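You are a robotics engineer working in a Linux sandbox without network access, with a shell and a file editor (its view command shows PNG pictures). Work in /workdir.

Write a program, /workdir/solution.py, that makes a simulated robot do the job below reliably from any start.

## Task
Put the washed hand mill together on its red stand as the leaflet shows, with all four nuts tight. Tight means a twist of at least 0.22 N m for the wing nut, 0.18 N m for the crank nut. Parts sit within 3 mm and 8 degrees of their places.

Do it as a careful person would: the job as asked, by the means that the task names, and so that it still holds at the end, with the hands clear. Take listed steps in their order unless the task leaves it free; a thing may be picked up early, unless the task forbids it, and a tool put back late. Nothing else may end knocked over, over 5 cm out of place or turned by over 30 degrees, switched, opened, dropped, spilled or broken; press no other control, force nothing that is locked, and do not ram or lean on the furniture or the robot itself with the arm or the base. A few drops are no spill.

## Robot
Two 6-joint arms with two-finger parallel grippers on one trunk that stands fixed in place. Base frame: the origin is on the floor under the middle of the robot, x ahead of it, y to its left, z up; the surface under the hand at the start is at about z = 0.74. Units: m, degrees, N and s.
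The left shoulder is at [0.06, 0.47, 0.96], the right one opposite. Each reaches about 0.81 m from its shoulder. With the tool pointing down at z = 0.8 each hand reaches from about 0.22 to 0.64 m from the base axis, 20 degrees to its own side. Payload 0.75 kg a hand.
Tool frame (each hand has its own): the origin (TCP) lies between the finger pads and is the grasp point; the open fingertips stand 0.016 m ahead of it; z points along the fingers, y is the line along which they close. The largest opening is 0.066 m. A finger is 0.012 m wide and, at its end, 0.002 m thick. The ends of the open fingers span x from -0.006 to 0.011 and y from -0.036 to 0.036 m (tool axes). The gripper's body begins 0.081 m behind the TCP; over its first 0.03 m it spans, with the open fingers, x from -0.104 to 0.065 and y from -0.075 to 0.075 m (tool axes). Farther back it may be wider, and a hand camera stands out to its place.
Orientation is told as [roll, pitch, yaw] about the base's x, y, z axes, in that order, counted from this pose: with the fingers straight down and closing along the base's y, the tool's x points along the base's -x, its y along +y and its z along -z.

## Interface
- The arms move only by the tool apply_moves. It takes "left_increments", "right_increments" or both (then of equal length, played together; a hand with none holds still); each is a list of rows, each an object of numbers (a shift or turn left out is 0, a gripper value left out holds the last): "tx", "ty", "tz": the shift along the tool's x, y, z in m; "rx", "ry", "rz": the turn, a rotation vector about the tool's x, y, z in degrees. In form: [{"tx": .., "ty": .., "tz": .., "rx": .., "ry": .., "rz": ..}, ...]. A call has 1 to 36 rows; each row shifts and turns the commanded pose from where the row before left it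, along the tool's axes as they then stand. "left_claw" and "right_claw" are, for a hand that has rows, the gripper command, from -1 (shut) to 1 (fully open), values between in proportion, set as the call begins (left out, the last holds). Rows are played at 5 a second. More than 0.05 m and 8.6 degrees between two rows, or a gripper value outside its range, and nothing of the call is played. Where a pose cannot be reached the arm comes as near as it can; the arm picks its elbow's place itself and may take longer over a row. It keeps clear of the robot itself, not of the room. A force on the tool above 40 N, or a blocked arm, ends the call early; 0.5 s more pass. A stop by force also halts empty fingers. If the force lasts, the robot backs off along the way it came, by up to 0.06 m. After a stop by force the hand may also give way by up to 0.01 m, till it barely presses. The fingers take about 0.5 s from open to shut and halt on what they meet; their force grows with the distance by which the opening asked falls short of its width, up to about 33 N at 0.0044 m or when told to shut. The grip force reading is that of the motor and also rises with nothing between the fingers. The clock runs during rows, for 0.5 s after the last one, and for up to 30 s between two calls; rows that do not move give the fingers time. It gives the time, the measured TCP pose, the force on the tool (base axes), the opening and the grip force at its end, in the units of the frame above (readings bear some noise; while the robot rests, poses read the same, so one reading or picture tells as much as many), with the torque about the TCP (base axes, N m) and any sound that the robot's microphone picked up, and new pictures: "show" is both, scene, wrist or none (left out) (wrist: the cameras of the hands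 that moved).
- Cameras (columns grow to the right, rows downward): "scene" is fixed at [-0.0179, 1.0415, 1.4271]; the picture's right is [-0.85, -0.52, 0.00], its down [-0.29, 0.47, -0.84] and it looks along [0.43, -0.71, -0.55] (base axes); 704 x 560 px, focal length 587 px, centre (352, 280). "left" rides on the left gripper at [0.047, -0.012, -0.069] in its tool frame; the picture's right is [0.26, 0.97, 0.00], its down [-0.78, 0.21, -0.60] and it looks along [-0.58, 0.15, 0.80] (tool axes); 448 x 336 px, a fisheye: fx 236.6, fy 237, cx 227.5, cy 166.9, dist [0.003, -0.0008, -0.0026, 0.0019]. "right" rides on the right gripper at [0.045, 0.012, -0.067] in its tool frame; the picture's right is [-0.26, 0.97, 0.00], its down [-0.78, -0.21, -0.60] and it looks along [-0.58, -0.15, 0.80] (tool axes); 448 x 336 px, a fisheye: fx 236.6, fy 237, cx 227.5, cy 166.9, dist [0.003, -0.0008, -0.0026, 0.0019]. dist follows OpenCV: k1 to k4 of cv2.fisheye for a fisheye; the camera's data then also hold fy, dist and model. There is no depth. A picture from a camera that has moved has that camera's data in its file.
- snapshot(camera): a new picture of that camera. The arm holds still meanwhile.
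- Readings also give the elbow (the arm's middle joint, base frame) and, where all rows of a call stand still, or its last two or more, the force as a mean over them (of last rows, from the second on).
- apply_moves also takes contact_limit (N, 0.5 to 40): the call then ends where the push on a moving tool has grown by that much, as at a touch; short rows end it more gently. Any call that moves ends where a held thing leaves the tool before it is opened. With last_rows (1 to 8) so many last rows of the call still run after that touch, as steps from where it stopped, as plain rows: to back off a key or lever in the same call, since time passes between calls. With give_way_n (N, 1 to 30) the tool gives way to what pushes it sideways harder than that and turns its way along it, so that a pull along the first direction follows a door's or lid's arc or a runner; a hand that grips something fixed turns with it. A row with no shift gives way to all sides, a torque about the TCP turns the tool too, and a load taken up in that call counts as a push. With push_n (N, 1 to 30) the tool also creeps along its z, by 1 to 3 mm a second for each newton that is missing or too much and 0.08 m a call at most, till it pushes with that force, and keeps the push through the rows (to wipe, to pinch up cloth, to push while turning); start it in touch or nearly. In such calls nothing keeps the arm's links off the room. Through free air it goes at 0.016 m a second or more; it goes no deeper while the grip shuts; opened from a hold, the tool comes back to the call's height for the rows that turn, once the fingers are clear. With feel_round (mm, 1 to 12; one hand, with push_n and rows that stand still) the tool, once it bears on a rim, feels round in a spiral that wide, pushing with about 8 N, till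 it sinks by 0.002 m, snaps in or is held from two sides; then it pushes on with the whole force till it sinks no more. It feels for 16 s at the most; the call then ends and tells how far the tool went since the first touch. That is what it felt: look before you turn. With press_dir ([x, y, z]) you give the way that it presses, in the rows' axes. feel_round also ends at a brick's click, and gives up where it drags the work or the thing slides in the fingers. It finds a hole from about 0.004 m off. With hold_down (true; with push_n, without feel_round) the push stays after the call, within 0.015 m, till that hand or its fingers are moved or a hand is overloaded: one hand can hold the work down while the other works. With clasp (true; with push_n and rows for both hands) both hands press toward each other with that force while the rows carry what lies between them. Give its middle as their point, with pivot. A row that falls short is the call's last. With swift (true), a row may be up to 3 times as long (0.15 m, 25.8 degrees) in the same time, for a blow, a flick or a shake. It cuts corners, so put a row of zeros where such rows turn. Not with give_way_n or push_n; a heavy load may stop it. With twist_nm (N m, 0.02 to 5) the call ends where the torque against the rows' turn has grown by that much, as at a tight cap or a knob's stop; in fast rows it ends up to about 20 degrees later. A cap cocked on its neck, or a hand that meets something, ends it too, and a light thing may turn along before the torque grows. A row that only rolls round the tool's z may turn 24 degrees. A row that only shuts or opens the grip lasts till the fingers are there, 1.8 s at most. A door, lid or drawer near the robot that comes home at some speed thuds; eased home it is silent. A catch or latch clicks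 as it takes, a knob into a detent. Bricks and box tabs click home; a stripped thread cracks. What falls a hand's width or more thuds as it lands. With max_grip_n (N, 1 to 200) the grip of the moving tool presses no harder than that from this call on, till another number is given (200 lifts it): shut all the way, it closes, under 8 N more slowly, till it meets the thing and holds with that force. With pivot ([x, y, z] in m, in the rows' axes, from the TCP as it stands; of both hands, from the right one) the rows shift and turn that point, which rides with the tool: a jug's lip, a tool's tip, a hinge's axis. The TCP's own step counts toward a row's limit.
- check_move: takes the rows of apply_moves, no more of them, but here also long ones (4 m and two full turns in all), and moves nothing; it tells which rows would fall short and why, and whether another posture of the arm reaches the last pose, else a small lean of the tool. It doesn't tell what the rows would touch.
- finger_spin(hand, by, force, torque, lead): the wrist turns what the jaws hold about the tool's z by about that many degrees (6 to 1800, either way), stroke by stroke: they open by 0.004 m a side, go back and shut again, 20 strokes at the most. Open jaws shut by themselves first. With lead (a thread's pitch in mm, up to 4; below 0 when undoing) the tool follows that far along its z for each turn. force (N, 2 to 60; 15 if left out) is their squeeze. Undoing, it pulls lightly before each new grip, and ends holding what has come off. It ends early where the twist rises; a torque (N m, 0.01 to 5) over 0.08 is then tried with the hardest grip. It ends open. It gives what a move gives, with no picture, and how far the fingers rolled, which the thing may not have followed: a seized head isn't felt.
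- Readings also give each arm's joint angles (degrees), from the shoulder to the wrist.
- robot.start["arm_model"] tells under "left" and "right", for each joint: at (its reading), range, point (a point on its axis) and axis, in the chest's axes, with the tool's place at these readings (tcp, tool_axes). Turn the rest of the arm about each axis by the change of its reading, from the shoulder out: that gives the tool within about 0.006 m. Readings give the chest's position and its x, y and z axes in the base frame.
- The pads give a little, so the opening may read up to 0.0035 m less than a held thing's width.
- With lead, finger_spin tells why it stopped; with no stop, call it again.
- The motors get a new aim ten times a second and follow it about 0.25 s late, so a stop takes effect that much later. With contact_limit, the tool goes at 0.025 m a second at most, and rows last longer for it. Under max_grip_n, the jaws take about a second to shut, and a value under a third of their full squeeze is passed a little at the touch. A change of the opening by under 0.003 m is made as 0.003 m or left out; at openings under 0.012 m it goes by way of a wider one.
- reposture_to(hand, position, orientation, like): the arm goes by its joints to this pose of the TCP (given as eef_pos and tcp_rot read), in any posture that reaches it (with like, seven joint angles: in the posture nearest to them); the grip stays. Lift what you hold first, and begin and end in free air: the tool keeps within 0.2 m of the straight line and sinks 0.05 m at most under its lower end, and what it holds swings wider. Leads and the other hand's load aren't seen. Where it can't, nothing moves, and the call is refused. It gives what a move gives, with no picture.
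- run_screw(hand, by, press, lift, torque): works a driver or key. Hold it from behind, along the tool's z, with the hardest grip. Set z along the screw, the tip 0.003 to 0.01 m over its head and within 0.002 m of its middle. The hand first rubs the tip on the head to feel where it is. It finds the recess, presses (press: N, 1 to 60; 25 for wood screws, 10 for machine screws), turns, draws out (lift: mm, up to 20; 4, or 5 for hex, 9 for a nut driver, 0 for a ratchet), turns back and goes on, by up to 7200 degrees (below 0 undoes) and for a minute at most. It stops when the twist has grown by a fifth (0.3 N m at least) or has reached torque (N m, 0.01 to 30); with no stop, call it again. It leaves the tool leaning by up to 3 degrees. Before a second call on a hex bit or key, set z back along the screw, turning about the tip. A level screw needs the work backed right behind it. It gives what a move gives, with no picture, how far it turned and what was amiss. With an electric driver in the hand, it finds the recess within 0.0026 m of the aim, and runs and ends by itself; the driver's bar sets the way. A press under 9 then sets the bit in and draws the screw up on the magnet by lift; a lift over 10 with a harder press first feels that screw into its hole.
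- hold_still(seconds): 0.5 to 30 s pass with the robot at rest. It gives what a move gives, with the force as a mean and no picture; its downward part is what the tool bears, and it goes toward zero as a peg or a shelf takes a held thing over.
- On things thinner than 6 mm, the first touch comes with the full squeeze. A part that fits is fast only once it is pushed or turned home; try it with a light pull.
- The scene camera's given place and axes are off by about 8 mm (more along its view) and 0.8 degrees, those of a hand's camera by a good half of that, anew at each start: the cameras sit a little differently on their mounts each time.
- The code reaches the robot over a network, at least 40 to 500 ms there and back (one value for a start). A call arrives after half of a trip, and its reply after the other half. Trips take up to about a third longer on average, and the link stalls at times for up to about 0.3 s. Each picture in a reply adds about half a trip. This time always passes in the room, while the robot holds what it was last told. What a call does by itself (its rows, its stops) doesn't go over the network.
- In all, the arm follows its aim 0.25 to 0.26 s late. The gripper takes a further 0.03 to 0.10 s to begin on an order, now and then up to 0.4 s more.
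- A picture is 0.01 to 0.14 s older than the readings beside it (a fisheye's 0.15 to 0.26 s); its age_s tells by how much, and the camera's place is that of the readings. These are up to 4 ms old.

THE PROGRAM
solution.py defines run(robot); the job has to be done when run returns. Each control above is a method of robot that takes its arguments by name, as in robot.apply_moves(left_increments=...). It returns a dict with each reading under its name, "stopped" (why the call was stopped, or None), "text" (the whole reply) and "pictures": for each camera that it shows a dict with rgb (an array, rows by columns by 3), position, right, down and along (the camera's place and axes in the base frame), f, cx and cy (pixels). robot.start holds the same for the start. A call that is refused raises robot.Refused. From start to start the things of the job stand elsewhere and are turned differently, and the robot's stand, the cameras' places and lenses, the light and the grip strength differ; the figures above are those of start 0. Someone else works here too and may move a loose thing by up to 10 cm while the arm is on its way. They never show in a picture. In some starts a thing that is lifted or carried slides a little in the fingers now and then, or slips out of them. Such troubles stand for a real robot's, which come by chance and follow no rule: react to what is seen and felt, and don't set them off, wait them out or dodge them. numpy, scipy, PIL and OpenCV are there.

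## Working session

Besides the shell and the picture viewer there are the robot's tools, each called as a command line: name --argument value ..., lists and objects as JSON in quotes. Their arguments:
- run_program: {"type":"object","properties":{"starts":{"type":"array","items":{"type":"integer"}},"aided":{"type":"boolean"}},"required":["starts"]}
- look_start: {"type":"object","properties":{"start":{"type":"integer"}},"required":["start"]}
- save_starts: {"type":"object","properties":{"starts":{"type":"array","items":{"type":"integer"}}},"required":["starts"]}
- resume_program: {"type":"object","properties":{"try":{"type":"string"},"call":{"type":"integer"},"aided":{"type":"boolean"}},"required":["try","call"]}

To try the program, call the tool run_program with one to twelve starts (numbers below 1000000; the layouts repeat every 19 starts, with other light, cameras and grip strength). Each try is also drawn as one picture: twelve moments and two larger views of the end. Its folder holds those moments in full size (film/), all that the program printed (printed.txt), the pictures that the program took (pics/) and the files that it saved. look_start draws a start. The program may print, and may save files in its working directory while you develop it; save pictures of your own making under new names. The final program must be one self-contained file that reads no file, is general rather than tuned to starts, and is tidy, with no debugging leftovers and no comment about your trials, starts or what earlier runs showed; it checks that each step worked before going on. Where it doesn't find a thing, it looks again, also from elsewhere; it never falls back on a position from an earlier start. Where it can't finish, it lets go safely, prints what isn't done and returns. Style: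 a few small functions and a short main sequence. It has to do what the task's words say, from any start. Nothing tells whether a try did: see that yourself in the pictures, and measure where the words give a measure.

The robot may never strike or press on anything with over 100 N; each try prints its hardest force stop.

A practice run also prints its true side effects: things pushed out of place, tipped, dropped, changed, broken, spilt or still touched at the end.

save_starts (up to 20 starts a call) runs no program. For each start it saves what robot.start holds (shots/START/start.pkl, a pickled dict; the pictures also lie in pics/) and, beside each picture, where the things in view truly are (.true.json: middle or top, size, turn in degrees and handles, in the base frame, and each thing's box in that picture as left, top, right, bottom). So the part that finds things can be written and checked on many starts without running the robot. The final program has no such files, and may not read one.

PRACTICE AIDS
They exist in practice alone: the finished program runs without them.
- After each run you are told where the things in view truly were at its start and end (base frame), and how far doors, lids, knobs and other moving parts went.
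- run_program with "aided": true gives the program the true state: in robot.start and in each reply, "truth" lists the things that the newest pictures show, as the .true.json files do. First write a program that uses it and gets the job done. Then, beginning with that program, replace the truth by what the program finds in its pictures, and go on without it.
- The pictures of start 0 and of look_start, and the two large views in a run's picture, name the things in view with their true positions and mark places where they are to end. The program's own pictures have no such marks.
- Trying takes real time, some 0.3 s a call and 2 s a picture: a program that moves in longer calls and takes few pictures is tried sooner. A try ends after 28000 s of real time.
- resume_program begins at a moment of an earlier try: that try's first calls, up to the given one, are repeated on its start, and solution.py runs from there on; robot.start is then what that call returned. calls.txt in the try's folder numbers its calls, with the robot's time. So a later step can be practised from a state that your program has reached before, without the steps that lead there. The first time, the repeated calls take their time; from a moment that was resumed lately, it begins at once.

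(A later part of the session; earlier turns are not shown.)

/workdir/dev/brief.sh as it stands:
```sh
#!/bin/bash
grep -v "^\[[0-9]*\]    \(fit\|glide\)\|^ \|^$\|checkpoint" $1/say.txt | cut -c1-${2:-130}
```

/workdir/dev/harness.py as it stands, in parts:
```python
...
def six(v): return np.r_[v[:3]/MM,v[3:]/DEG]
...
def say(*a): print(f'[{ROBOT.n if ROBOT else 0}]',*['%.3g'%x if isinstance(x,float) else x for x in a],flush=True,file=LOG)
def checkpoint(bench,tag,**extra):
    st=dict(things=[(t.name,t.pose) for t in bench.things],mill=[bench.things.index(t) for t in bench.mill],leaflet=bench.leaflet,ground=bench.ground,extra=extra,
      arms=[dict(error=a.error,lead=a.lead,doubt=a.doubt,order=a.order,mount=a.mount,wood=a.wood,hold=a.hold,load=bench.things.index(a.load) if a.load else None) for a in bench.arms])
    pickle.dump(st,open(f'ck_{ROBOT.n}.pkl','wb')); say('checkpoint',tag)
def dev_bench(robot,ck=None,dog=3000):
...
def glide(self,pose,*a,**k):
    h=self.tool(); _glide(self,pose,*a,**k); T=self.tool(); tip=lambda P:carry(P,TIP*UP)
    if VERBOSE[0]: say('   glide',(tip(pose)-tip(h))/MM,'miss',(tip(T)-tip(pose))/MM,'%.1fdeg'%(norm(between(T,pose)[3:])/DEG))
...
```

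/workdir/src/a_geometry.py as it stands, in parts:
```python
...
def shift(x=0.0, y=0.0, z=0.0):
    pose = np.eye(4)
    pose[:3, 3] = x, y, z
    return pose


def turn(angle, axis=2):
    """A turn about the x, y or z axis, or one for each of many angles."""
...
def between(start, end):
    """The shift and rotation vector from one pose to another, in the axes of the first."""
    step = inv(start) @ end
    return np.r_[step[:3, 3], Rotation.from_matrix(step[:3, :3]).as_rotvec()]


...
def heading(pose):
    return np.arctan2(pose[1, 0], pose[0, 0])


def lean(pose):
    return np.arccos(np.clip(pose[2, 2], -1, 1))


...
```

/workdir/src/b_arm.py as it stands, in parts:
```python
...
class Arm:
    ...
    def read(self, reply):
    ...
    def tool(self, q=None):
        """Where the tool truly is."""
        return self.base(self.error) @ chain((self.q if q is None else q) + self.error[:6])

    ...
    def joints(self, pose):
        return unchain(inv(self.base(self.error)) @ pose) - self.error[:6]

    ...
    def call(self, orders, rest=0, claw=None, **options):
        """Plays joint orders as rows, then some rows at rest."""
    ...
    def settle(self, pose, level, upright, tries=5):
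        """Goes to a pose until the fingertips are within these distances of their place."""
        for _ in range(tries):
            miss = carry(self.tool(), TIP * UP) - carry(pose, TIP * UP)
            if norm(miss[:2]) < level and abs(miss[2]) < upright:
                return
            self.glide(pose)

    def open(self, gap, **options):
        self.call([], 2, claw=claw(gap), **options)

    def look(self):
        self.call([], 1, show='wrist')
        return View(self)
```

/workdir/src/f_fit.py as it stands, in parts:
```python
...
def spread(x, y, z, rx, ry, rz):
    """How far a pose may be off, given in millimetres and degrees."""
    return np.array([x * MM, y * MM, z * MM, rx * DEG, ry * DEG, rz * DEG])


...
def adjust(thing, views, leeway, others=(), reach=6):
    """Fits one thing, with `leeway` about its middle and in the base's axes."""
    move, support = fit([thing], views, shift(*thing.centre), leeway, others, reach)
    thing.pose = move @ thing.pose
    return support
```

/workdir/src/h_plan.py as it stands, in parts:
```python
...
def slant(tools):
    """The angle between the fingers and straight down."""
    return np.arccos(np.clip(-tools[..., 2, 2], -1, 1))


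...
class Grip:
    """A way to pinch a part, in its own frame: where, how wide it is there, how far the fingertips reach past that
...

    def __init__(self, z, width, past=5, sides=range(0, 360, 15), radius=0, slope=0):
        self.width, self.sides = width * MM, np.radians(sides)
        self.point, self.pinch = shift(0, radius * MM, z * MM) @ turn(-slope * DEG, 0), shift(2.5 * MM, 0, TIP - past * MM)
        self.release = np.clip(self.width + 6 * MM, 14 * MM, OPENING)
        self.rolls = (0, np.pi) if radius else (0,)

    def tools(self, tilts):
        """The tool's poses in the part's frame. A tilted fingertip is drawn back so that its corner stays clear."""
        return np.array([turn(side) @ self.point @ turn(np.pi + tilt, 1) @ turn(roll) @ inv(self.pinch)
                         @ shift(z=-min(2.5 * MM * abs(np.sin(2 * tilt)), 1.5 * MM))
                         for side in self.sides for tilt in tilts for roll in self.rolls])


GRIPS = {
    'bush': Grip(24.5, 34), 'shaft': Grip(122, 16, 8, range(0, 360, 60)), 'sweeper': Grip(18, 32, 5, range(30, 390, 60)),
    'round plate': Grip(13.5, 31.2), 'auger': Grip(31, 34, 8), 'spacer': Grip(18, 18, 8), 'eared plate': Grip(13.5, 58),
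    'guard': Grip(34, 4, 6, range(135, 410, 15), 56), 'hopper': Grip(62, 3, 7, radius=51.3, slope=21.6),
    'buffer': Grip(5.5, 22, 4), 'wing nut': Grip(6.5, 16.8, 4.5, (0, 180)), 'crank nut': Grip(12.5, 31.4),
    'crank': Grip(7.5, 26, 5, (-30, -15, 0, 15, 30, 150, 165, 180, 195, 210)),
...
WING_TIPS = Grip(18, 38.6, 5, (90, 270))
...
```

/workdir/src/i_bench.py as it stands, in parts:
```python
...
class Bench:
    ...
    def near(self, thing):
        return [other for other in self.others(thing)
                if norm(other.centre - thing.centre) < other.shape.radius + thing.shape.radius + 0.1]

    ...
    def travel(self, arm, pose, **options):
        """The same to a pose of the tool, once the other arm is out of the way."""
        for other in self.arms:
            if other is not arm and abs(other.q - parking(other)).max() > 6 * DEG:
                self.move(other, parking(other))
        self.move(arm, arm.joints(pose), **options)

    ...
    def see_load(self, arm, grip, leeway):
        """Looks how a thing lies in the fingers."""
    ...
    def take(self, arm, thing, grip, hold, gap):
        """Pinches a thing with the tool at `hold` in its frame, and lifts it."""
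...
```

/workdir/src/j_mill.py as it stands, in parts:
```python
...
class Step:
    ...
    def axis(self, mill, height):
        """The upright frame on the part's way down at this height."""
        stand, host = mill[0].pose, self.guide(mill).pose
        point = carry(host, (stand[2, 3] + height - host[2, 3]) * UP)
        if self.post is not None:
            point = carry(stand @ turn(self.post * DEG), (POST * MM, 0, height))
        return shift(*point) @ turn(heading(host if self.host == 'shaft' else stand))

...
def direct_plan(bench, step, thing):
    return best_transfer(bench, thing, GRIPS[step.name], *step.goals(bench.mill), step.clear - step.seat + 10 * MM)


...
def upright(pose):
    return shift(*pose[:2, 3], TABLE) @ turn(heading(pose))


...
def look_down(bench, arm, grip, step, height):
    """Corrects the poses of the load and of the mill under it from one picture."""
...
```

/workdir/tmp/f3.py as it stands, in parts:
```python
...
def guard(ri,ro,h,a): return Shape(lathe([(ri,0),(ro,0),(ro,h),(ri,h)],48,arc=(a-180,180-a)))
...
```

resume_program --try "runs/015_start0" --call 165

```text
start 0: the program ran to its end; ended at 1000 s after 276 calls; force stops 0; side effects: none; picture: runs/016_start0/film.png
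truly, at the start (base frame, m): flanged bush middle [0.313, -0.075, 0.754], turned -81.0 degrees; mill shaft middle [0.59, 0.077, 0.825], turned -90.0 degrees; meal sweeper middle [0.415, -0.16, 0.751], turned 9.0 degrees; round grinding plate middle [0.388, 0.375, 0.749], turned 65.0 degrees; feed auger middle [0.398, 0.078, 0.76], turned -66.0 degrees; guard ring middle [0.409, 0.538, 0.76], turned 42.0 degrees; three-eared grinding plate middle [0.588, 0.525, 0.749], turned 0.0 degrees; brass spacer middle [0.509, 0.406, 0.753], turned -47.0 degrees; rubber buffer middle [0.574, -0.127, 0.744], turned -158.0 degrees; brass spacer middle [0.393, -0.083, 0.753], turned -90.0 degrees; rubber buffer middle [0.53, -0.007, 0.744], turned -175.0 degrees; brass spacer middle [0.38, -0.243, 0.753], turned -43.0 degrees; rubber buffer middle [0.374, 0.008, 0.744], turned 26.0 degrees; mill hopper middle [0.645, 0.721, 0.775], turned -168.0 degrees; mill crank middle [0.681, -0.118, 0.77], turned -20.0 degrees; wing nut middle [0.525, 0.084, 0.749], turned -155.0 degrees
truly, at the end (base frame, m): mill shaft middle [0.5, 0.259, 0.855], turned -89.0 degrees; round grinding plate middle [0.5, 0.259, 0.825], turned -32.0 degrees; feed auger middle [0.5, 0.259, 0.854], turned -29.0 degrees; guard ring middle [0.502, 0.259, 0.804], turned -92.0 degrees; three-eared grinding plate middle [0.491, 0.277, 0.835], turned 30.0 degrees; brass spacer middle [0.46, 0.189, 0.813], turned -142.0 degrees; rubber buffer middle [0.459, 0.331, 0.837], turned -78.0 degrees; brass spacer middle [0.459, 0.331, 0.813], turned -93.0 degrees; rubber buffer middle [0.458, 0.189, 0.837], turned -126.0 degrees; mill hopper middle [0.645, 0.721, 0.775], turned -168.0 degrees; mill crank middle [0.681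, -0.118, 0.77], turned -20.0 degrees; wing nut middle [0.391, 0.464, 0.751], turned -91.0 degrees; wing nut middle [0.592, 0.372, 0.749], turned -110.0 degrees; wing nut middle [0.341, 0.089, 0.751], turned 178.0 degrees; crank nut middle [0.505, -0.101, 0.749], turned 86.0 degrees
FAILED <run_path>.Lost: the wing nut is not where it was
```

```bash
cd /workdir; dev/brief.sh runs/016_start0 | awk '/peck/{printf "%s ",$3;next}{print}'; ls runs/016_start0 | tr '\n' ' '
```

```text
[167] plan guard left 1.92 16 0.022
[185] placed [0.12 -1.26 0.00 0.03 -0.12 -1.24]
[188] ferry spacer right 1.06 0.0462 0 0 [0.32 -0.07] 0.036
[204] plan spacer left 0.819 8 0.036
3.22 [226] placed [-0.24 -0.47 0.68 0.17 -0.20 0.09]
[229] plan spacer left 1.36 24 0.036
5.12 [253] placed [-0.29 0.19 -0.45 0.11 -0.02 0.01]
[255] plan spacer left 0.129 8 0.036
5.87 [274] placed [-0.56 0.58 1.55 0.04 0.06 0.01]
[276] plan eared plate left 0.984 24 0.066
3.53 [300] placed [-1.02 -0.36 0.20 0.16 -0.16 0.12]
[302] plan buffer left 0.29 0 0.04
5.43 [324] placed [-1.09 0.22 0.77 0.03 -0.02 -0.04]
[327] ferry buffer right 0.838 16 16 0 [0.34 0.03] 0.04
[345] plan buffer left 0.278 0 0.04
1.36 4.84 [370] placed [-0.29 0.91 0.82 -0.00 -0.01 0.01]
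[373] plan buffer left 2.29 32 0.04
4.83 [399] placed [-1.96 0.22 0.92 0.02 -0.00 0.00]
[402] ferry wing nut right 3.37 39.9 36 12 [0.34 0.09] 0.0566
[422] stood 0.00644
[424] ferry wing nut left 5.13 23 48 24 [0.38 0.47] 0.0566
[441] Traceback (most recent call last):
<run_path>.Lost: the wing nut is not where it was
calls.txt ck_185.pkl ck_226.pkl ck_253.pkl ck_274.pkl ck_300.pkl ck_324.pkl ck_370.pkl ck_399.pkl ck_422.pkl film film.png log.pkl pics printed.txt say.txt shots0.png shots1.png shots2.png shots3.png shots4.png solution.py 
```

View /workdir/runs/016_start0/shots4.png

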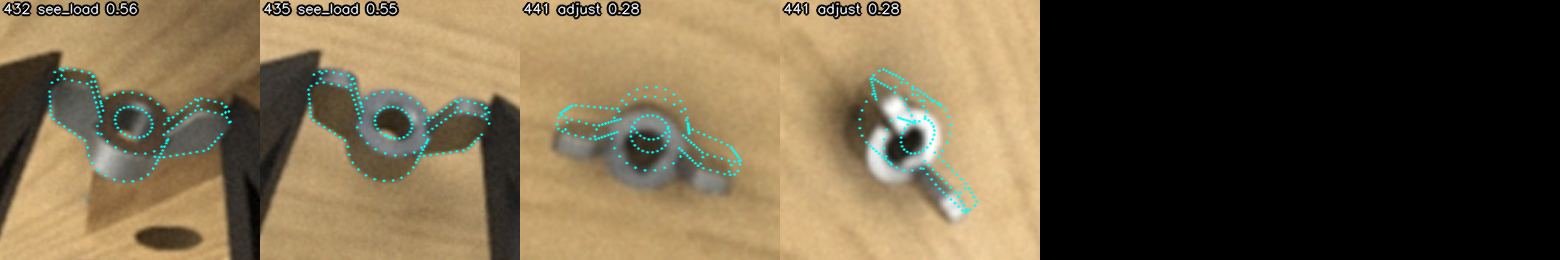

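```bash
cd /workdir; grep -v "^ \|^$" runs/016_start0/say.txt | awk -F'[][]' '$2>=404' | cut -c1-100 | head -40
```

```text
[404]    fit take wing nut 1 sup 0.62 [0.30 -0.87 0.01 -0.00 -0.01 1.52]
[405]    glide [-4.40 -1.82 -12.87] miss [-0.32 -2.67 -1.43] 0.7deg
[406]    glide [0.32 2.67 1.43] miss [-1.16 -0.90 -1.54] 0.4deg
[407]    glide [1.16 0.90 -14.33] miss [-0.57 -1.04 -2.82] 0.8deg
[408]    glide [0.57 1.04 1.32] miss [-1.06 0.32 -2.45] 0.4deg
[409]    glide [1.06 -0.32 2.45] miss [-1.07 0.50 -0.57] 0.2deg
[411]    fit see_load wing nut 1 sup 0.68 [0.05 0.32 -0.07 -0.00 0.15 0.21]
[412]    glide [0.00 0.00 30.00] miss [0.12 -0.02 -2.92] 0.1deg
[413]    fit see_load wing nut 1 sup 0.66 [0.02 0.16 -0.03 0.15 1.03 -0.68]
[415]    fit see_load wing nut 1 sup 0.69 [-0.14 0.02 0.22 -0.83 0.42 -0.95]
[416]    glide [1.41 -0.73 -23.46] miss [0.43 1.40 -0.92] 0.5deg
[417]    glide [-0.43 -1.40 -4.58] miss [0.18 0.82 2.97] 0.2deg
[419]    glide [0.00 0.00 40.00] miss [-0.87 -1.03 -1.18] 0.3deg
[422]    fit adjust wing nut 2 sup 0.59 [-0.07 -0.05 0.07 -0.00 0.00 0.06]
[422] stood 0.00644
[422] checkpoint stood
[424]    fit adjust wing nut 2 sup 0.58 [0.06 0.08 0.32 -2.30 -1.10 0.69]
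[424] ferry wing nut left 5.13 23 48 24 [0.38 0.47] 0.0566
[426]    fit take wing nut 1 sup 0.50 [0.11 0.23 -0.02 -0.01 0.01 0.64]
[427]    glide [0.80 0.98 -10.08] miss [0.08 0.78 -0.34] 0.3deg
[428]    glide [-0.08 -0.78 -15.23] miss [-0.46 0.26 -2.12] 0.2deg
[430]    fit see_load wing nut 1 sup 0.48 [0.14 -0.03 0.08 0.96 0.49 -0.15]
[431]    glide [0.00 0.00 30.00] miss [0.71 0.06 -0.75] 0.3deg
[432]    fit see_load wing nut 1 sup 0.56 [0.17 0.13 -0.17 0.39 1.01 0.23]
[435]    fit see_load wing nut 1 sup 0.55 [-0.52 0.09 -0.17 0.52 2.52 -0.32]
[436]    glide [0.87 5.15 -17.82] miss [0.80 1.18 0.95] 0.7deg
[437]    glide [-0.80 -1.18 -6.45] miss [0.96 0.49 2.97] 0.3deg
[439]    glide [0.00 0.00 40.00] miss [-0.20 0.11 4.57] 0.3deg
[441]    fit adjust wing nut 2 sup 0.28 [0.41 -1.23 1.03 -0.00 0.00 -1.32]
[441] Traceback (most recent call last):
```

```bash
cd /workdir
python3 - <<'E'
p='src/h_plan.py'; s=open(p).read()
s=s.replace("radius=0, slope=0):","radius=0, slope=0, middle=2.5):").replace("shift(2.5 * MM, 0, TIP - past * MM)","shift(middle * MM, 0, TIP - past * MM)")
s=s.replace("Grip(6.5, 16.8, 4.5, (0, 180)), 'crank nut': Grip(12.5, 31.4)","Grip(6.5, 16.8, 4.5, (0, 180), middle=0.7), 'crank nut': Grip(12.5, 31.4, middle=0.7)")
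open(p,'w').write(s)
E
cat > solution.py <<'E'
exec(open('/workdir/dev/harness.py').read())
E5=np.eye(6)[5]
def roll(arm,deg,rest0=0,**k):
    n=int(abs(deg)/22)+1; arm.call([arm.order]*rest0+[arm.order+E5*deg*DEG*(i+1)/n for i in range(n)],0,**k)
def tell(arm,tag,st):
    P=arm.tool()@inv(arm.hold); say(tag,'q5 %.1f lag %.2f'%(arm.q[5]/DEG,(arm.order[5]-arm.q[5])/DEG),(P[:3,3]-st[:3,3])/MM,'F',arm.reply['left_force'],'M',arm.reply['left_moment'],'gap',arm.gap,arm.reply.get('heard',''))
@guarded
def run(robot):
    b=dev_bench(robot,'/workdir/runs/016_start0/ck_422.pkl',dog=1500); step=STEPS[15]; arm=b.arms[1]; grip=GRIPS['wing nut']
    th=next(t for t in b.things if t.name=='wing nut' and lean(t.pose)<0.2)
    cost,hold,gap,goal,arm=direct_plan(b,step,th); say(cost,slant(goal@hold)/DEG); b.take(arm,th,grip,hold,gap); say('hold',six(between(np.eye(4),inv(arm.hold)@turn(np.pi,1))))
    at=lambda h,a:step.axis(b.mill,h*MM)@turn(a)@arm.hold
    A=np.arange(0,360,3)*DEG; angle=A[np.argmin([abs(arm.joints(at(114,a))[5]+160*DEG) for a in A])]
    b.travel(arm,at(126,angle)); arm.glide(at(119,angle)); look_down(b,arm,grip,step,114*MM); arm.settle(at(116.5,angle),0.8*MM,1.5*MM); checkpoint(b,'hover',angle=angle)
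    O=step.axis(b.mill,0); arm.glide(at(108,angle),2.5*MM,free=False); tell(arm,'down',O)
    for i in range(8): roll(arm,40); tell(arm,'roll',O)
    b.see_load(arm,grip,spread(0.5,0.3,1,1,2,5))
    arm.glide(shift(z=5*MM)@arm.tool(),free=False); tell(arm,'pull',O); checkpoint(b,'pulled',angle=angle)
    arm.glide(shift(z=-2*MM)@arm.tool(),free=False); tell(arm,'push',O)
    for i in range(4):
        arm.open(48*MM); tell(arm,'open',O); v=arm.look(); adjust(th,[v],spread(0.5,0.5,2,1,1,5),b.near(th)); say('nut',(th.pose[:3,3]-O[:3,3])/MM,lean(th.pose)/DEG,heading(th.pose)/DEG)
        roll(arm,-180); arm.settle(shift(0,0,th.pose[2,3]-(arm.tool()@inv(arm.hold))[2,3])@shift(*(O[:2,3]-(arm.tool()@inv(arm.hold))[:2,3]))@arm.tool(),1*MM,1*MM)
        arm.call([],2,claw=-1); tell(arm,'shut',O); roll(arm,90); tell(arm,'roll',O); roll(arm,90); tell(arm,'roll',O)
        th.pose=arm.tool()@inv(arm.hold)
    checkpoint(b,'end')
E
```

```text
(no output)
```

resume_program --try "runs/016_start0" --call 422

```text
start 0: the program ran to its end; ended at 1043 s after 58 calls; force stops 0; side effects: pm nut2 is still touched; picture: runs/017_start0/film.png
truly, at the start (base frame, m): flanged bush middle [0.313, -0.075, 0.754], turned -81.0 degrees; mill shaft middle [0.59, 0.077, 0.825], turned -90.0 degrees; meal sweeper middle [0.415, -0.16, 0.751], turned 9.0 degrees; round grinding plate middle [0.388, 0.375, 0.749], turned 65.0 degrees; feed auger middle [0.398, 0.078, 0.76], turned -66.0 degrees; guard ring middle [0.409, 0.538, 0.76], turned 42.0 degrees; three-eared grinding plate middle [0.588, 0.525, 0.749], turned 0.0 degrees; brass spacer middle [0.509, 0.406, 0.753], turned -47.0 degrees; rubber buffer middle [0.574, -0.127, 0.744], turned -158.0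 degrees; brass spacer middle [0.393, -0.083, 0.753], turned -90.0 degrees; rubber buffer middle [0.53, -0.007, 0.744], turned -175.0 degrees; brass spacer middle [0.38, -0.243, 0.753], turned -43.0 degrees; rubber buffer middle [0.374, 0.008, 0.744], turned 26.0 degrees; mill hopper middle [0.645, 0.721, 0.775], turned -168.0 degrees; mill crank middle [0.681, -0.118, 0.77], turned -20.0 degrees; wing nut middle [0.525, 0.084, 0.749], turned -155.0 degrees
truly, at the end (base frame, m): mill shaft middle [0.5, 0.26, 0.855], turned -89.0 degrees; round grinding plate middle [0.5, 0.259, 0.825], turned -32.0 degrees; feed auger middle [0.5, 0.259, 0.854], turned -29.0 degrees; guard ring middle [0.502, 0.259, 0.804], turned -92.0 degrees; three-eared grinding plate middle [0.491, 0.277, 0.835], turned 30.0 degrees; brass spacer middle [0.46, 0.189, 0.813], turned -142.0 degrees; rubber buffer middle [0.459, 0.331, 0.837], turned -78.0 degrees; brass spacer middle [0.459, 0.331, 0.813], turned -93.0 degrees; rubber buffer middle [0.458, 0.189, 0.837], turned -126.0 degrees; brass spacer middle [0.581, 0.26, 0.813], turned -117.0 degrees; rubber buffer middle [0.581, 0.26, 0.837], turned 68.0 degrees; mill hopper middle [0.645, 0.721, 0.775], turned -168.0 degrees; mill crank middle [0.681, -0.118, 0.77], turned -20.0 degrees; wing nut middle [0.525, 0.084, 0.749], turned -155.0 degrees; wing nut middle [0.592, 0.372, 0.749], turned -110.0 degrees; wing nut middle [0.459, 0.189, 0.857], turned 1.0 degrees
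```

```bash
cd /workdir; grep -v "^ \|^$\|glide" runs/017_start0/say.txt | cut -c1-150
```

```text
[422] 0.586 0
[424]    fit take wing nut 1 sup 0.42 [0.19 0.51 0.02 -0.01 0.01 -0.18]
[430]    fit see_load wing nut 1 sup 0.40 [0.80 0.62 -0.13 0.70 -0.08 -1.24]
[432]    fit see_load wing nut 1 sup 0.43 [-0.37 0.05 -0.38 -0.41 -3.26 0.40]
[432] hold [0.74 0.68 16.60 -4.90 -0.06 178.85]
[435]    fit see_load wing nut 1 sup 0.46 [-0.78 -0.29 -0.38 0.95 0.15 0.05]
[435]    fit look_down buffer 1 sup 0.49 [-0.84 -0.66 -0.04 -0.00 0.00 0.03]
[440] checkpoint hover
[441] down q5 -160.7 lag -0.34 [0.12 -0.87 110.27] F [-2.0, 3.2, 6.0] M [0.03, -0.06, -0.01] gap 0.0168 
[442] roll q5 -121.3 lag 0.27 [0.28 -0.41 109.88] F [-1.8, 1.3, 3.6] M [0.05, 0.16, 0.03] gap 0.0168 
[443] roll q5 -80.9 lag -0.16 [0.82 -0.09 109.36] F [-0.7, -0.2, 4.5] M [0.22, 0.24, 0.02] gap 0.0169 
[444] roll q5 -41.1 lag 0.05 [1.36 -0.44 109.09] F [0.5, 1.0, 8.0] M [0.3, 0.17, 0.03] gap 0.0169 
[445] roll q5 -1.4 lag 0.29 [1.28 -1.01 109.23] F [0.0, -0.5, 3.7] M [0.09, 0.0, 0.04] gap 0.0168 
[446] roll q5 38.9 lag 0.06 [1.01 -1.17 108.86] F [-0.1, 0.4, 5.3] M [0.05, 0.09, 0.02] gap 0.0166 
[447] roll q5 78.7 lag 0.28 [0.80 -1.18 108.41] F [1.1, -1.1, 2.8] M [-0.1, 0.11, 0.03] gap 0.0168 
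[448] roll q5 118.5 lag 0.47 [0.91 -1.16 107.98] F [0.6, -0.7, 3.2] M [0.08, 0.12, 0.02] gap 0.0169 
[449] roll q5 158.7 lag 0.26 [0.48 -1.15 107.66] F [1.6, 0.2, 2.8] M [0.27, 0.03, 0.02] gap 0.0168 
[450]    fit see_load wing nut 1 sup 0.40 [0.28 0.20 -2.43 -0.59 -0.06 -7.80]
[451] pull q5 159.0 lag -0.46 [0.61 -1.26 110.62] F [6.4, -5.1, -11.7] M [0.04, -0.16, 0.02] gap 0.0168 
[451] checkpoint pulled
[452] push q5 159.0 lag -0.43 [1.02 -1.51 110.37] F [-4.5, 1.9, 9.5] M [0.17, -0.04, 0.02] gap 0.0168 
[453] open q5 159.0 lag -0.42 [0.84 -1.30 110.26] F [-1.7, 0.7, -0.5] M [-0.02, -0.05, 0.03] gap 0.0479 
[454]    fit adjust wing nut 1 sup 0.48 [0.90 0.32 2.45 -0.03 -1.35 0.51]
[454] nut [2.03 -0.98 112.68] 2.4 -2.43
[460] shut q5 -20.8 lag -0.34 [0.67 0.04 112.02] F [2.8, -0.7, 4.7] M [0.3, 0.07, 0.05] gap 0.0168 
[461] roll q5 68.6 lag 0.29 [1.23 -0.61 111.60] F [1.9, -1.2, 0.1] M [0.01, 0.25, 0.01] gap 0.0166 
[462] roll q5 158.5 lag 0.39 [0.59 -1.40 111.26] F [0.9, -0.5, -0.3] M [0.06, 0.0, 0.05] gap 0.0168 
[463] open q5 159.0 lag -0.11 [0.66 -1.55 111.36] F [0.7, -1.5, -0.8] M [0.03, 0.0, 0.02] gap 0.0479 
[464]    fit adjust wing nut 1 sup 0.52 [0.79 0.68 0.05 0.50 -1.42 3.23]
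[464] nut [1.61 -0.66 111.30] 1.37 0.404
[466] shut q5 -20.7 lag -0.43 [-0.51 0.06 111.55] F [-0.4, 0.7, 0.4] M [0.22, -0.1, 0.0] gap 0.0166 
[467] roll q5 68.3 lag 0.58 [1.24 0.33 111.65] F [1.4, -0.7, -0.2] M [0.02, 0.24, 0.04] gap 0.0166 
[468] roll q5 158.9 lag -0.04 [1.46 -1.52 111.34] F [2.3, -3.7, -0.3] M [0.09, -0.04, 0.03] gap 0.0166 
[469] open q5 159.3 lag -0.47 [0.03 -0.60 111.32] F [0.7, -0.4, -1.1] M [0.02, -0.04, 0.01] gap 0.0477 
[470]    fit adjust wing nut 1 sup 0.51 [0.54 0.52 0.53 0.30 -1.71 3.10]
[470] nut [2.26 -0.96 111.87] 1.73 -0.00905
[472] shut q5 -20.6 lag -0.53 [-0.39 0.04 111.32] F [-0.5, 0.3, 0.2] M [0.17, -0.08, 0.01] gap 0.0166 
[473] roll q5 68.2 lag 0.67 [1.29 0.20 111.36] F [3.9, -2.3, 0.0] M [0.03, 0.34, 0.01] gap 0.0166 
[474] roll q5 158.8 lag 0.07 [1.20 -1.48 111.17] F [5.9, -3.4, -0.2] M [0.2, 0.02, 0.03] gap 0.0166 
[475] open q5 159.0 lag -0.13 [0.52 -0.94 111.05] F [0.3, -0.2, -0.3] M [-0.03, -0.04, 0.0] gap 0.0477 
[476]    fit adjust wing nut 1 sup 0.50 [0.42 0.80 -0.63 0.61 -1.58 4.18]
[476] nut [1.86 -0.60 110.53] 1.42 1.16
[478] shut q5 -20.8 lag -0.40 [-0.93 0.05 111.30] F [0.7, -1.3, -0.2] M [0.11, -0.04, -0.05] gap 0.0166 
[479] roll q5 68.4 lag 0.49 [1.69 0.82 111.35] F [4.2, -1.0, -0.7] M [0.09, 0.31, 0.04] gap 0.0166 
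[480] roll q5 158.3 lag 0.54 [1.56 -1.75 111.04] F [4.8, -2.7, -0.2] M [0.07, 0.03, 0.06] gap 0.0166 
[480] checkpoint end
```

View /workdir/runs/017_start0/shots0.png

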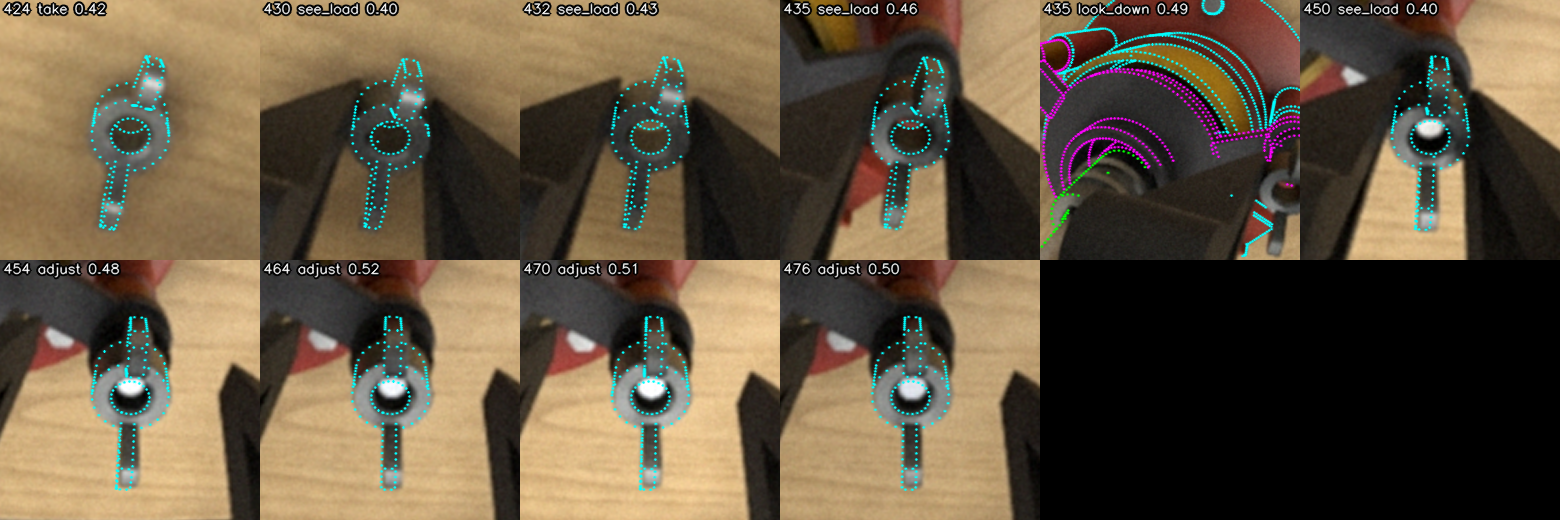

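```bash
cd /workdir
cat > solution.py <<'E'
exec(open('/workdir/dev/harness.py').read())
E5=np.eye(6)[5]
def roll(arm,deg,pace=22,**k):
    n=int(abs(deg)/pace)+1; arm.call([arm.order+E5*deg*DEG*(i+1)/n for i in range(n)],0,**k)
def tell(arm,tag,st):
    P=arm.tool()@shift(z=TIP); say(tag,'q5 %.1f lag %.2f'%(arm.q[5]/DEG,(arm.order[5]-arm.q[5])/DEG),(P[:3,3]-st[:3,3])/MM,'F',arm.reply['left_force'],'Mz',arm.reply['left_moment'][2],'gap',arm.gap,arm.reply.get('heard',''))
@guarded
def run(robot):
    b=dev_bench(robot,'/workdir/runs/017_start0/ck_480.pkl',dog=1500); step=STEPS[15]; arm=b.arms[1]; grip=GRIPS['wing nut']; th=arm.load; arm.load=None
    O=step.axis(b.mill,0); th.pose=O@shift(z=107*MM)@turn(heading(th.pose)-heading(O)); tight=False
    for i in range(9):
        arm.open(48*MM); v=arm.look(); adjust(th,[v],spread(0.02,0.02,2,0.01,0.01,8),b.near(th)); say('nut',(th.pose[:3,3]-O[:3,3])/MM,heading(th.pose)/DEG)
        if tight: break
        roll(arm,-180); H=grip.tools([0.0]); T=min(th.pose@H,key=lambda T:norm(between(T,arm.tool())[3:])); arm.settle(T,1*MM,1*MM)
        arm.call([],2,claw=-1); tell(arm,'shut',O)
        for k in range(6):
            roll(arm,30)
            if abs(arm.reply['left_moment'][2])>0.09:
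                tell(arm,'rise',O); checkpoint(b,'rise')
                for j in range(22):
                    if arm.q[5]>168*DEG: break
                    roll(arm,4); tell(arm,'small',O)
                tight=True; break
        tell(arm,'roll',O)
E
```

```text
(no output)
```

resume_program --try "runs/017_start0" --call 480

```text
start 0: the program ran to its end; ended at 1142 s after 92 calls; force stops 0; side effects: pm nut2 is still touched; picture: runs/018_start0/film.png
truly, at the start (base frame, m): flanged bush middle [0.313, -0.075, 0.754], turned -81.0 degrees; mill shaft middle [0.59, 0.077, 0.825], turned -90.0 degrees; meal sweeper middle [0.415, -0.16, 0.751], turned 9.0 degrees; round grinding plate middle [0.388, 0.375, 0.749], turned 65.0 degrees; feed auger middle [0.398, 0.078, 0.76], turned -66.0 degrees; guard ring middle [0.409, 0.538, 0.76], turned 42.0 degrees; three-eared grinding plate middle [0.588, 0.525, 0.749], turned 0.0 degrees; brass spacer middle [0.509, 0.406, 0.753], turned -47.0 degrees; rubber buffer middle [0.574, -0.127, 0.744], turned -158.0 degrees; brass spacer middle [0.393, -0.083, 0.753], turned -90.0 degrees; rubber buffer middle [0.53, -0.007, 0.744], turned -175.0 degrees; brass spacer middle [0.38, -0.243, 0.753], turned -43.0 degrees; rubber buffer middle [0.374, 0.008, 0.744], turned 26.0 degrees; mill hopper middle [0.645, 0.721, 0.775], turned -168.0 degrees; mill crank middle [0.681, -0.118, 0.77], turned -20.0 degrees; wing nut middle [0.525, 0.084, 0.749], turned -155.0 degrees
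truly, at the end (base frame, m): mill shaft middle [0.5, 0.26, 0.855], turned -89.0 degrees; round grinding plate middle [0.5, 0.259, 0.825], turned -32.0 degrees; feed auger middle [0.5, 0.259, 0.854], turned -29.0 degrees; guard ring middle [0.502, 0.259, 0.804], turned -92.0 degrees; three-eared grinding plate middle [0.491, 0.277, 0.835], turned 30.0 degrees; brass spacer middle [0.46, 0.189, 0.813], turned -142.0 degrees; rubber buffer middle [0.459, 0.331, 0.837], turned -78.0 degrees; brass spacer middle [0.459, 0.331, 0.813], turned -93.0 degrees; rubber buffer middle [0.458, 0.189, 0.837], turned -126.0 degrees; brass spacer middle [0.581, 0.26, 0.813], turned -117.0 degrees; rubber buffer middle [0.581, 0.26, 0.837], turned 68.0 degrees; mill hopper middle [0.645, 0.721, 0.775], turned -168.0 degrees; mill crank middle [0.681, -0.118, 0.77], turned -20.0 degrees; wing nut middle [0.525, 0.084, 0.749], turned -155.0 degrees; wing nut middle [0.592, 0.372, 0.749], turned -110.0 degrees; wing nut middle [0.459, 0.189, 0.853], turned -91.0 degrees
FAILED <run_path>.Trouble: the left arm was stopped (stopped in row 1 (left hand): the arm was blocked; the commanded pose is now the measured one)
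```

```bash
cd /workdir; dev/brief.sh runs/018_start0
```

```text
[482] nut [0.00 -0.02 106.91] 0.267
[485] shut q5 -34.2 lag -0.75 [0.13 -0.77 108.95] F [-0.8, 0.6, -1.0] Mz -0.05 gap 0.0168 
[491] roll q5 145.0 lag 0.06 [0.66 -0.58 108.32] F [-0.3, -0.6, 0.4] Mz 0.02 gap 0.0168 
[493] nut [0.00 -0.03 106.60] 2.72
[495] shut q5 -34.3 lag -0.65 [0.67 -0.43 107.81] F [0.9, -0.6, 0.9] Mz 0 gap 0.0168 
[501] roll q5 144.7 lag 0.35 [0.28 -0.62 107.25] F [0.6, -0.3, -0.4] Mz 0.02 gap 0.0168 
[503] nut [0.00 -0.04 106.12] 1.6
[508] shut q5 -35.5 lag -0.48 [0.69 -0.58 108.88] F [2.5, -2.9, 0.6] Mz 0.05 gap 0.0168 
[514] roll q5 143.7 lag 0.33 [0.11 -0.52 108.39] F [3.1, -2.0, -3.0] Mz 0.03 gap 0.0168 
[516] nut [0.01 -0.04 105.15] 2.27
[519] shut q5 -36.3 lag -0.53 [0.55 -0.80 106.66] F [-2.4, 1.2, 0.6] Mz -0.05 gap 0.0168 
[525] roll q5 143.2 lag -0.03 [0.37 -0.62 105.91] F [-3.8, 2.3, 3.1] Mz 0 gap 0.0168 
[527] nut [0.01 -0.05 104.23] 0.861
[529] shut q5 -36.6 lag -0.22 [0.31 -0.56 105.78] F [0.2, -0.9, 0.8] Mz 0 gap 0.0169 
[535] roll q5 143.3 lag -0.12 [0.66 -0.62 105.07] F [-1.6, 1.0, 0.1] Mz 0.06 gap 0.0169 
[537] nut [0.01 -0.06 103.55] 1.05
[539] shut q5 -36.3 lag -0.53 [1.29 -0.48 105.06] F [-1.7, 1.5, 0.7] Mz 0 gap 0.0168 
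[545] roll q5 142.8 lag 0.37 [-0.35 -0.69 104.52] F [-5.9, 3.3, 1.9] Mz 0.05 gap 0.0168 
[547] nut [0.01 -0.07 102.67] 1.25
[549] shut q5 -36.3 lag -0.51 [0.63 -0.49 104.84] F [-1.4, 0.1, 0.1] Mz 0 gap 0.0168 
[551] rise q5 22.4 lag 0.75 [0.77 -1.30 104.68] F [-1.1, 0.6, 1.0] Mz 0.12 gap 0.0165 
[552] small q5 26.3 lag 0.80 [0.80 -1.21 104.67] F [0.7, -0.6, 1.1] Mz 0.11 gap 0.0165 
[553] small q5 30.4 lag 0.76 [0.78 -1.36 104.71] F [-0.6, 0.0, 0.8] Mz 0.16 gap 0.0166 
[554] small q5 33.8 lag 1.33 [0.61 -1.56 104.69] F [0.8, -1.7, 0.5] Mz 0.19 gap 0.0166 
[555] small q5 37.5 lag 1.67 [0.61 -1.66 104.72] F [0.4, -2.1, -0.8] Mz 0.31 gap 0.0166 
[556] small q5 41.1 lag 2.10 [0.54 -1.84 104.69] F [-0.2, -1.6, -0.9] Mz 0.31 gap 0.0168 
[557] small q5 44.8 lag 2.36 [0.44 -2.04 104.71] F [0.8, -2.7, -0.2] Mz 0.39 gap 0.0169 
[558] small q5 48.2 lag 2.90 [0.41 -1.94 104.60] F [-0.6, -2.1, 0.5] Mz 0.51 gap 0.0169 
[559] small q5 51.4 lag 3.77 [0.58 -2.13 104.57] F [-0.3, -1.2, 6.7] Mz 0.6 gap 0.0169 
[560] small q5 55.0 lag 4.14 [0.34 -2.24 104.52] F [-3.0, -1.4, 0.0] Mz 0.67 gap 0.0171 
[561] small q5 58.2 lag 4.97 [0.24 -2.22 104.44] F [-1.8, -1.8, -1.2] Mz 0.81 gap 0.0171 
[562] small q5 61.6 lag 5.58 [0.12 -2.07 104.53] F [-5.2, -0.1, -0.8] Mz 0.91 gap 0.0173 
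[563] small q5 64.9 lag 6.27 [0.19 -2.16 104.42] F [-2.0, -1.5, 6.3] Mz 0.97 gap 0.0173 
[564] small q5 68.1 lag 7.07 [-0.03 -2.00 104.26] F [-4.1, -0.1, 6.3] Mz 1.07 gap 0.0173 
[565] small q5 71.7 lag 7.47 [0.02 -2.03 104.42] F [-5.8, 1.7, 0.9] Mz 1.16 gap 0.0173 
[566] small q5 74.9 lag 8.29 [-0.18 -2.01 104.32] F [-5.1, 0.2, 1.2] Mz 1.28 gap 0.0173 
[567] small q5 78.5 lag 8.67 [-0.21 -2.08 104.34] F [-5.9, -0.3, 1.6] Mz 1.3 gap 0.0173 
[568] small q5 81.8 lag 9.37 [-0.46 -1.95 104.45] F [-3.7, -0.2, 0.1] Mz 1.43 gap 0.0174 
[569] small q5 85.5 lag 9.68 [-0.51 -2.01 104.40] F [-3.7, -2.0, -0.4] Mz 1.52 gap 0.0175 
[570] small q5 88.2 lag 10.98 [-0.52 -2.02 104.40] F [-4.4, -1.6, 2.5] Mz 1.66 gap 0.0175 
[571] small q5 91.5 lag 11.67 [-0.69 -1.88 104.34] F [-5.2, 0.2, 6.3] Mz 1.72 gap 0.0175 
[572] Traceback (most recent call last):
<run_path>.Trouble: the left arm was stopped (stopped in row 1 (left hand): the arm was blocked; the commanded pose is now the mea
```

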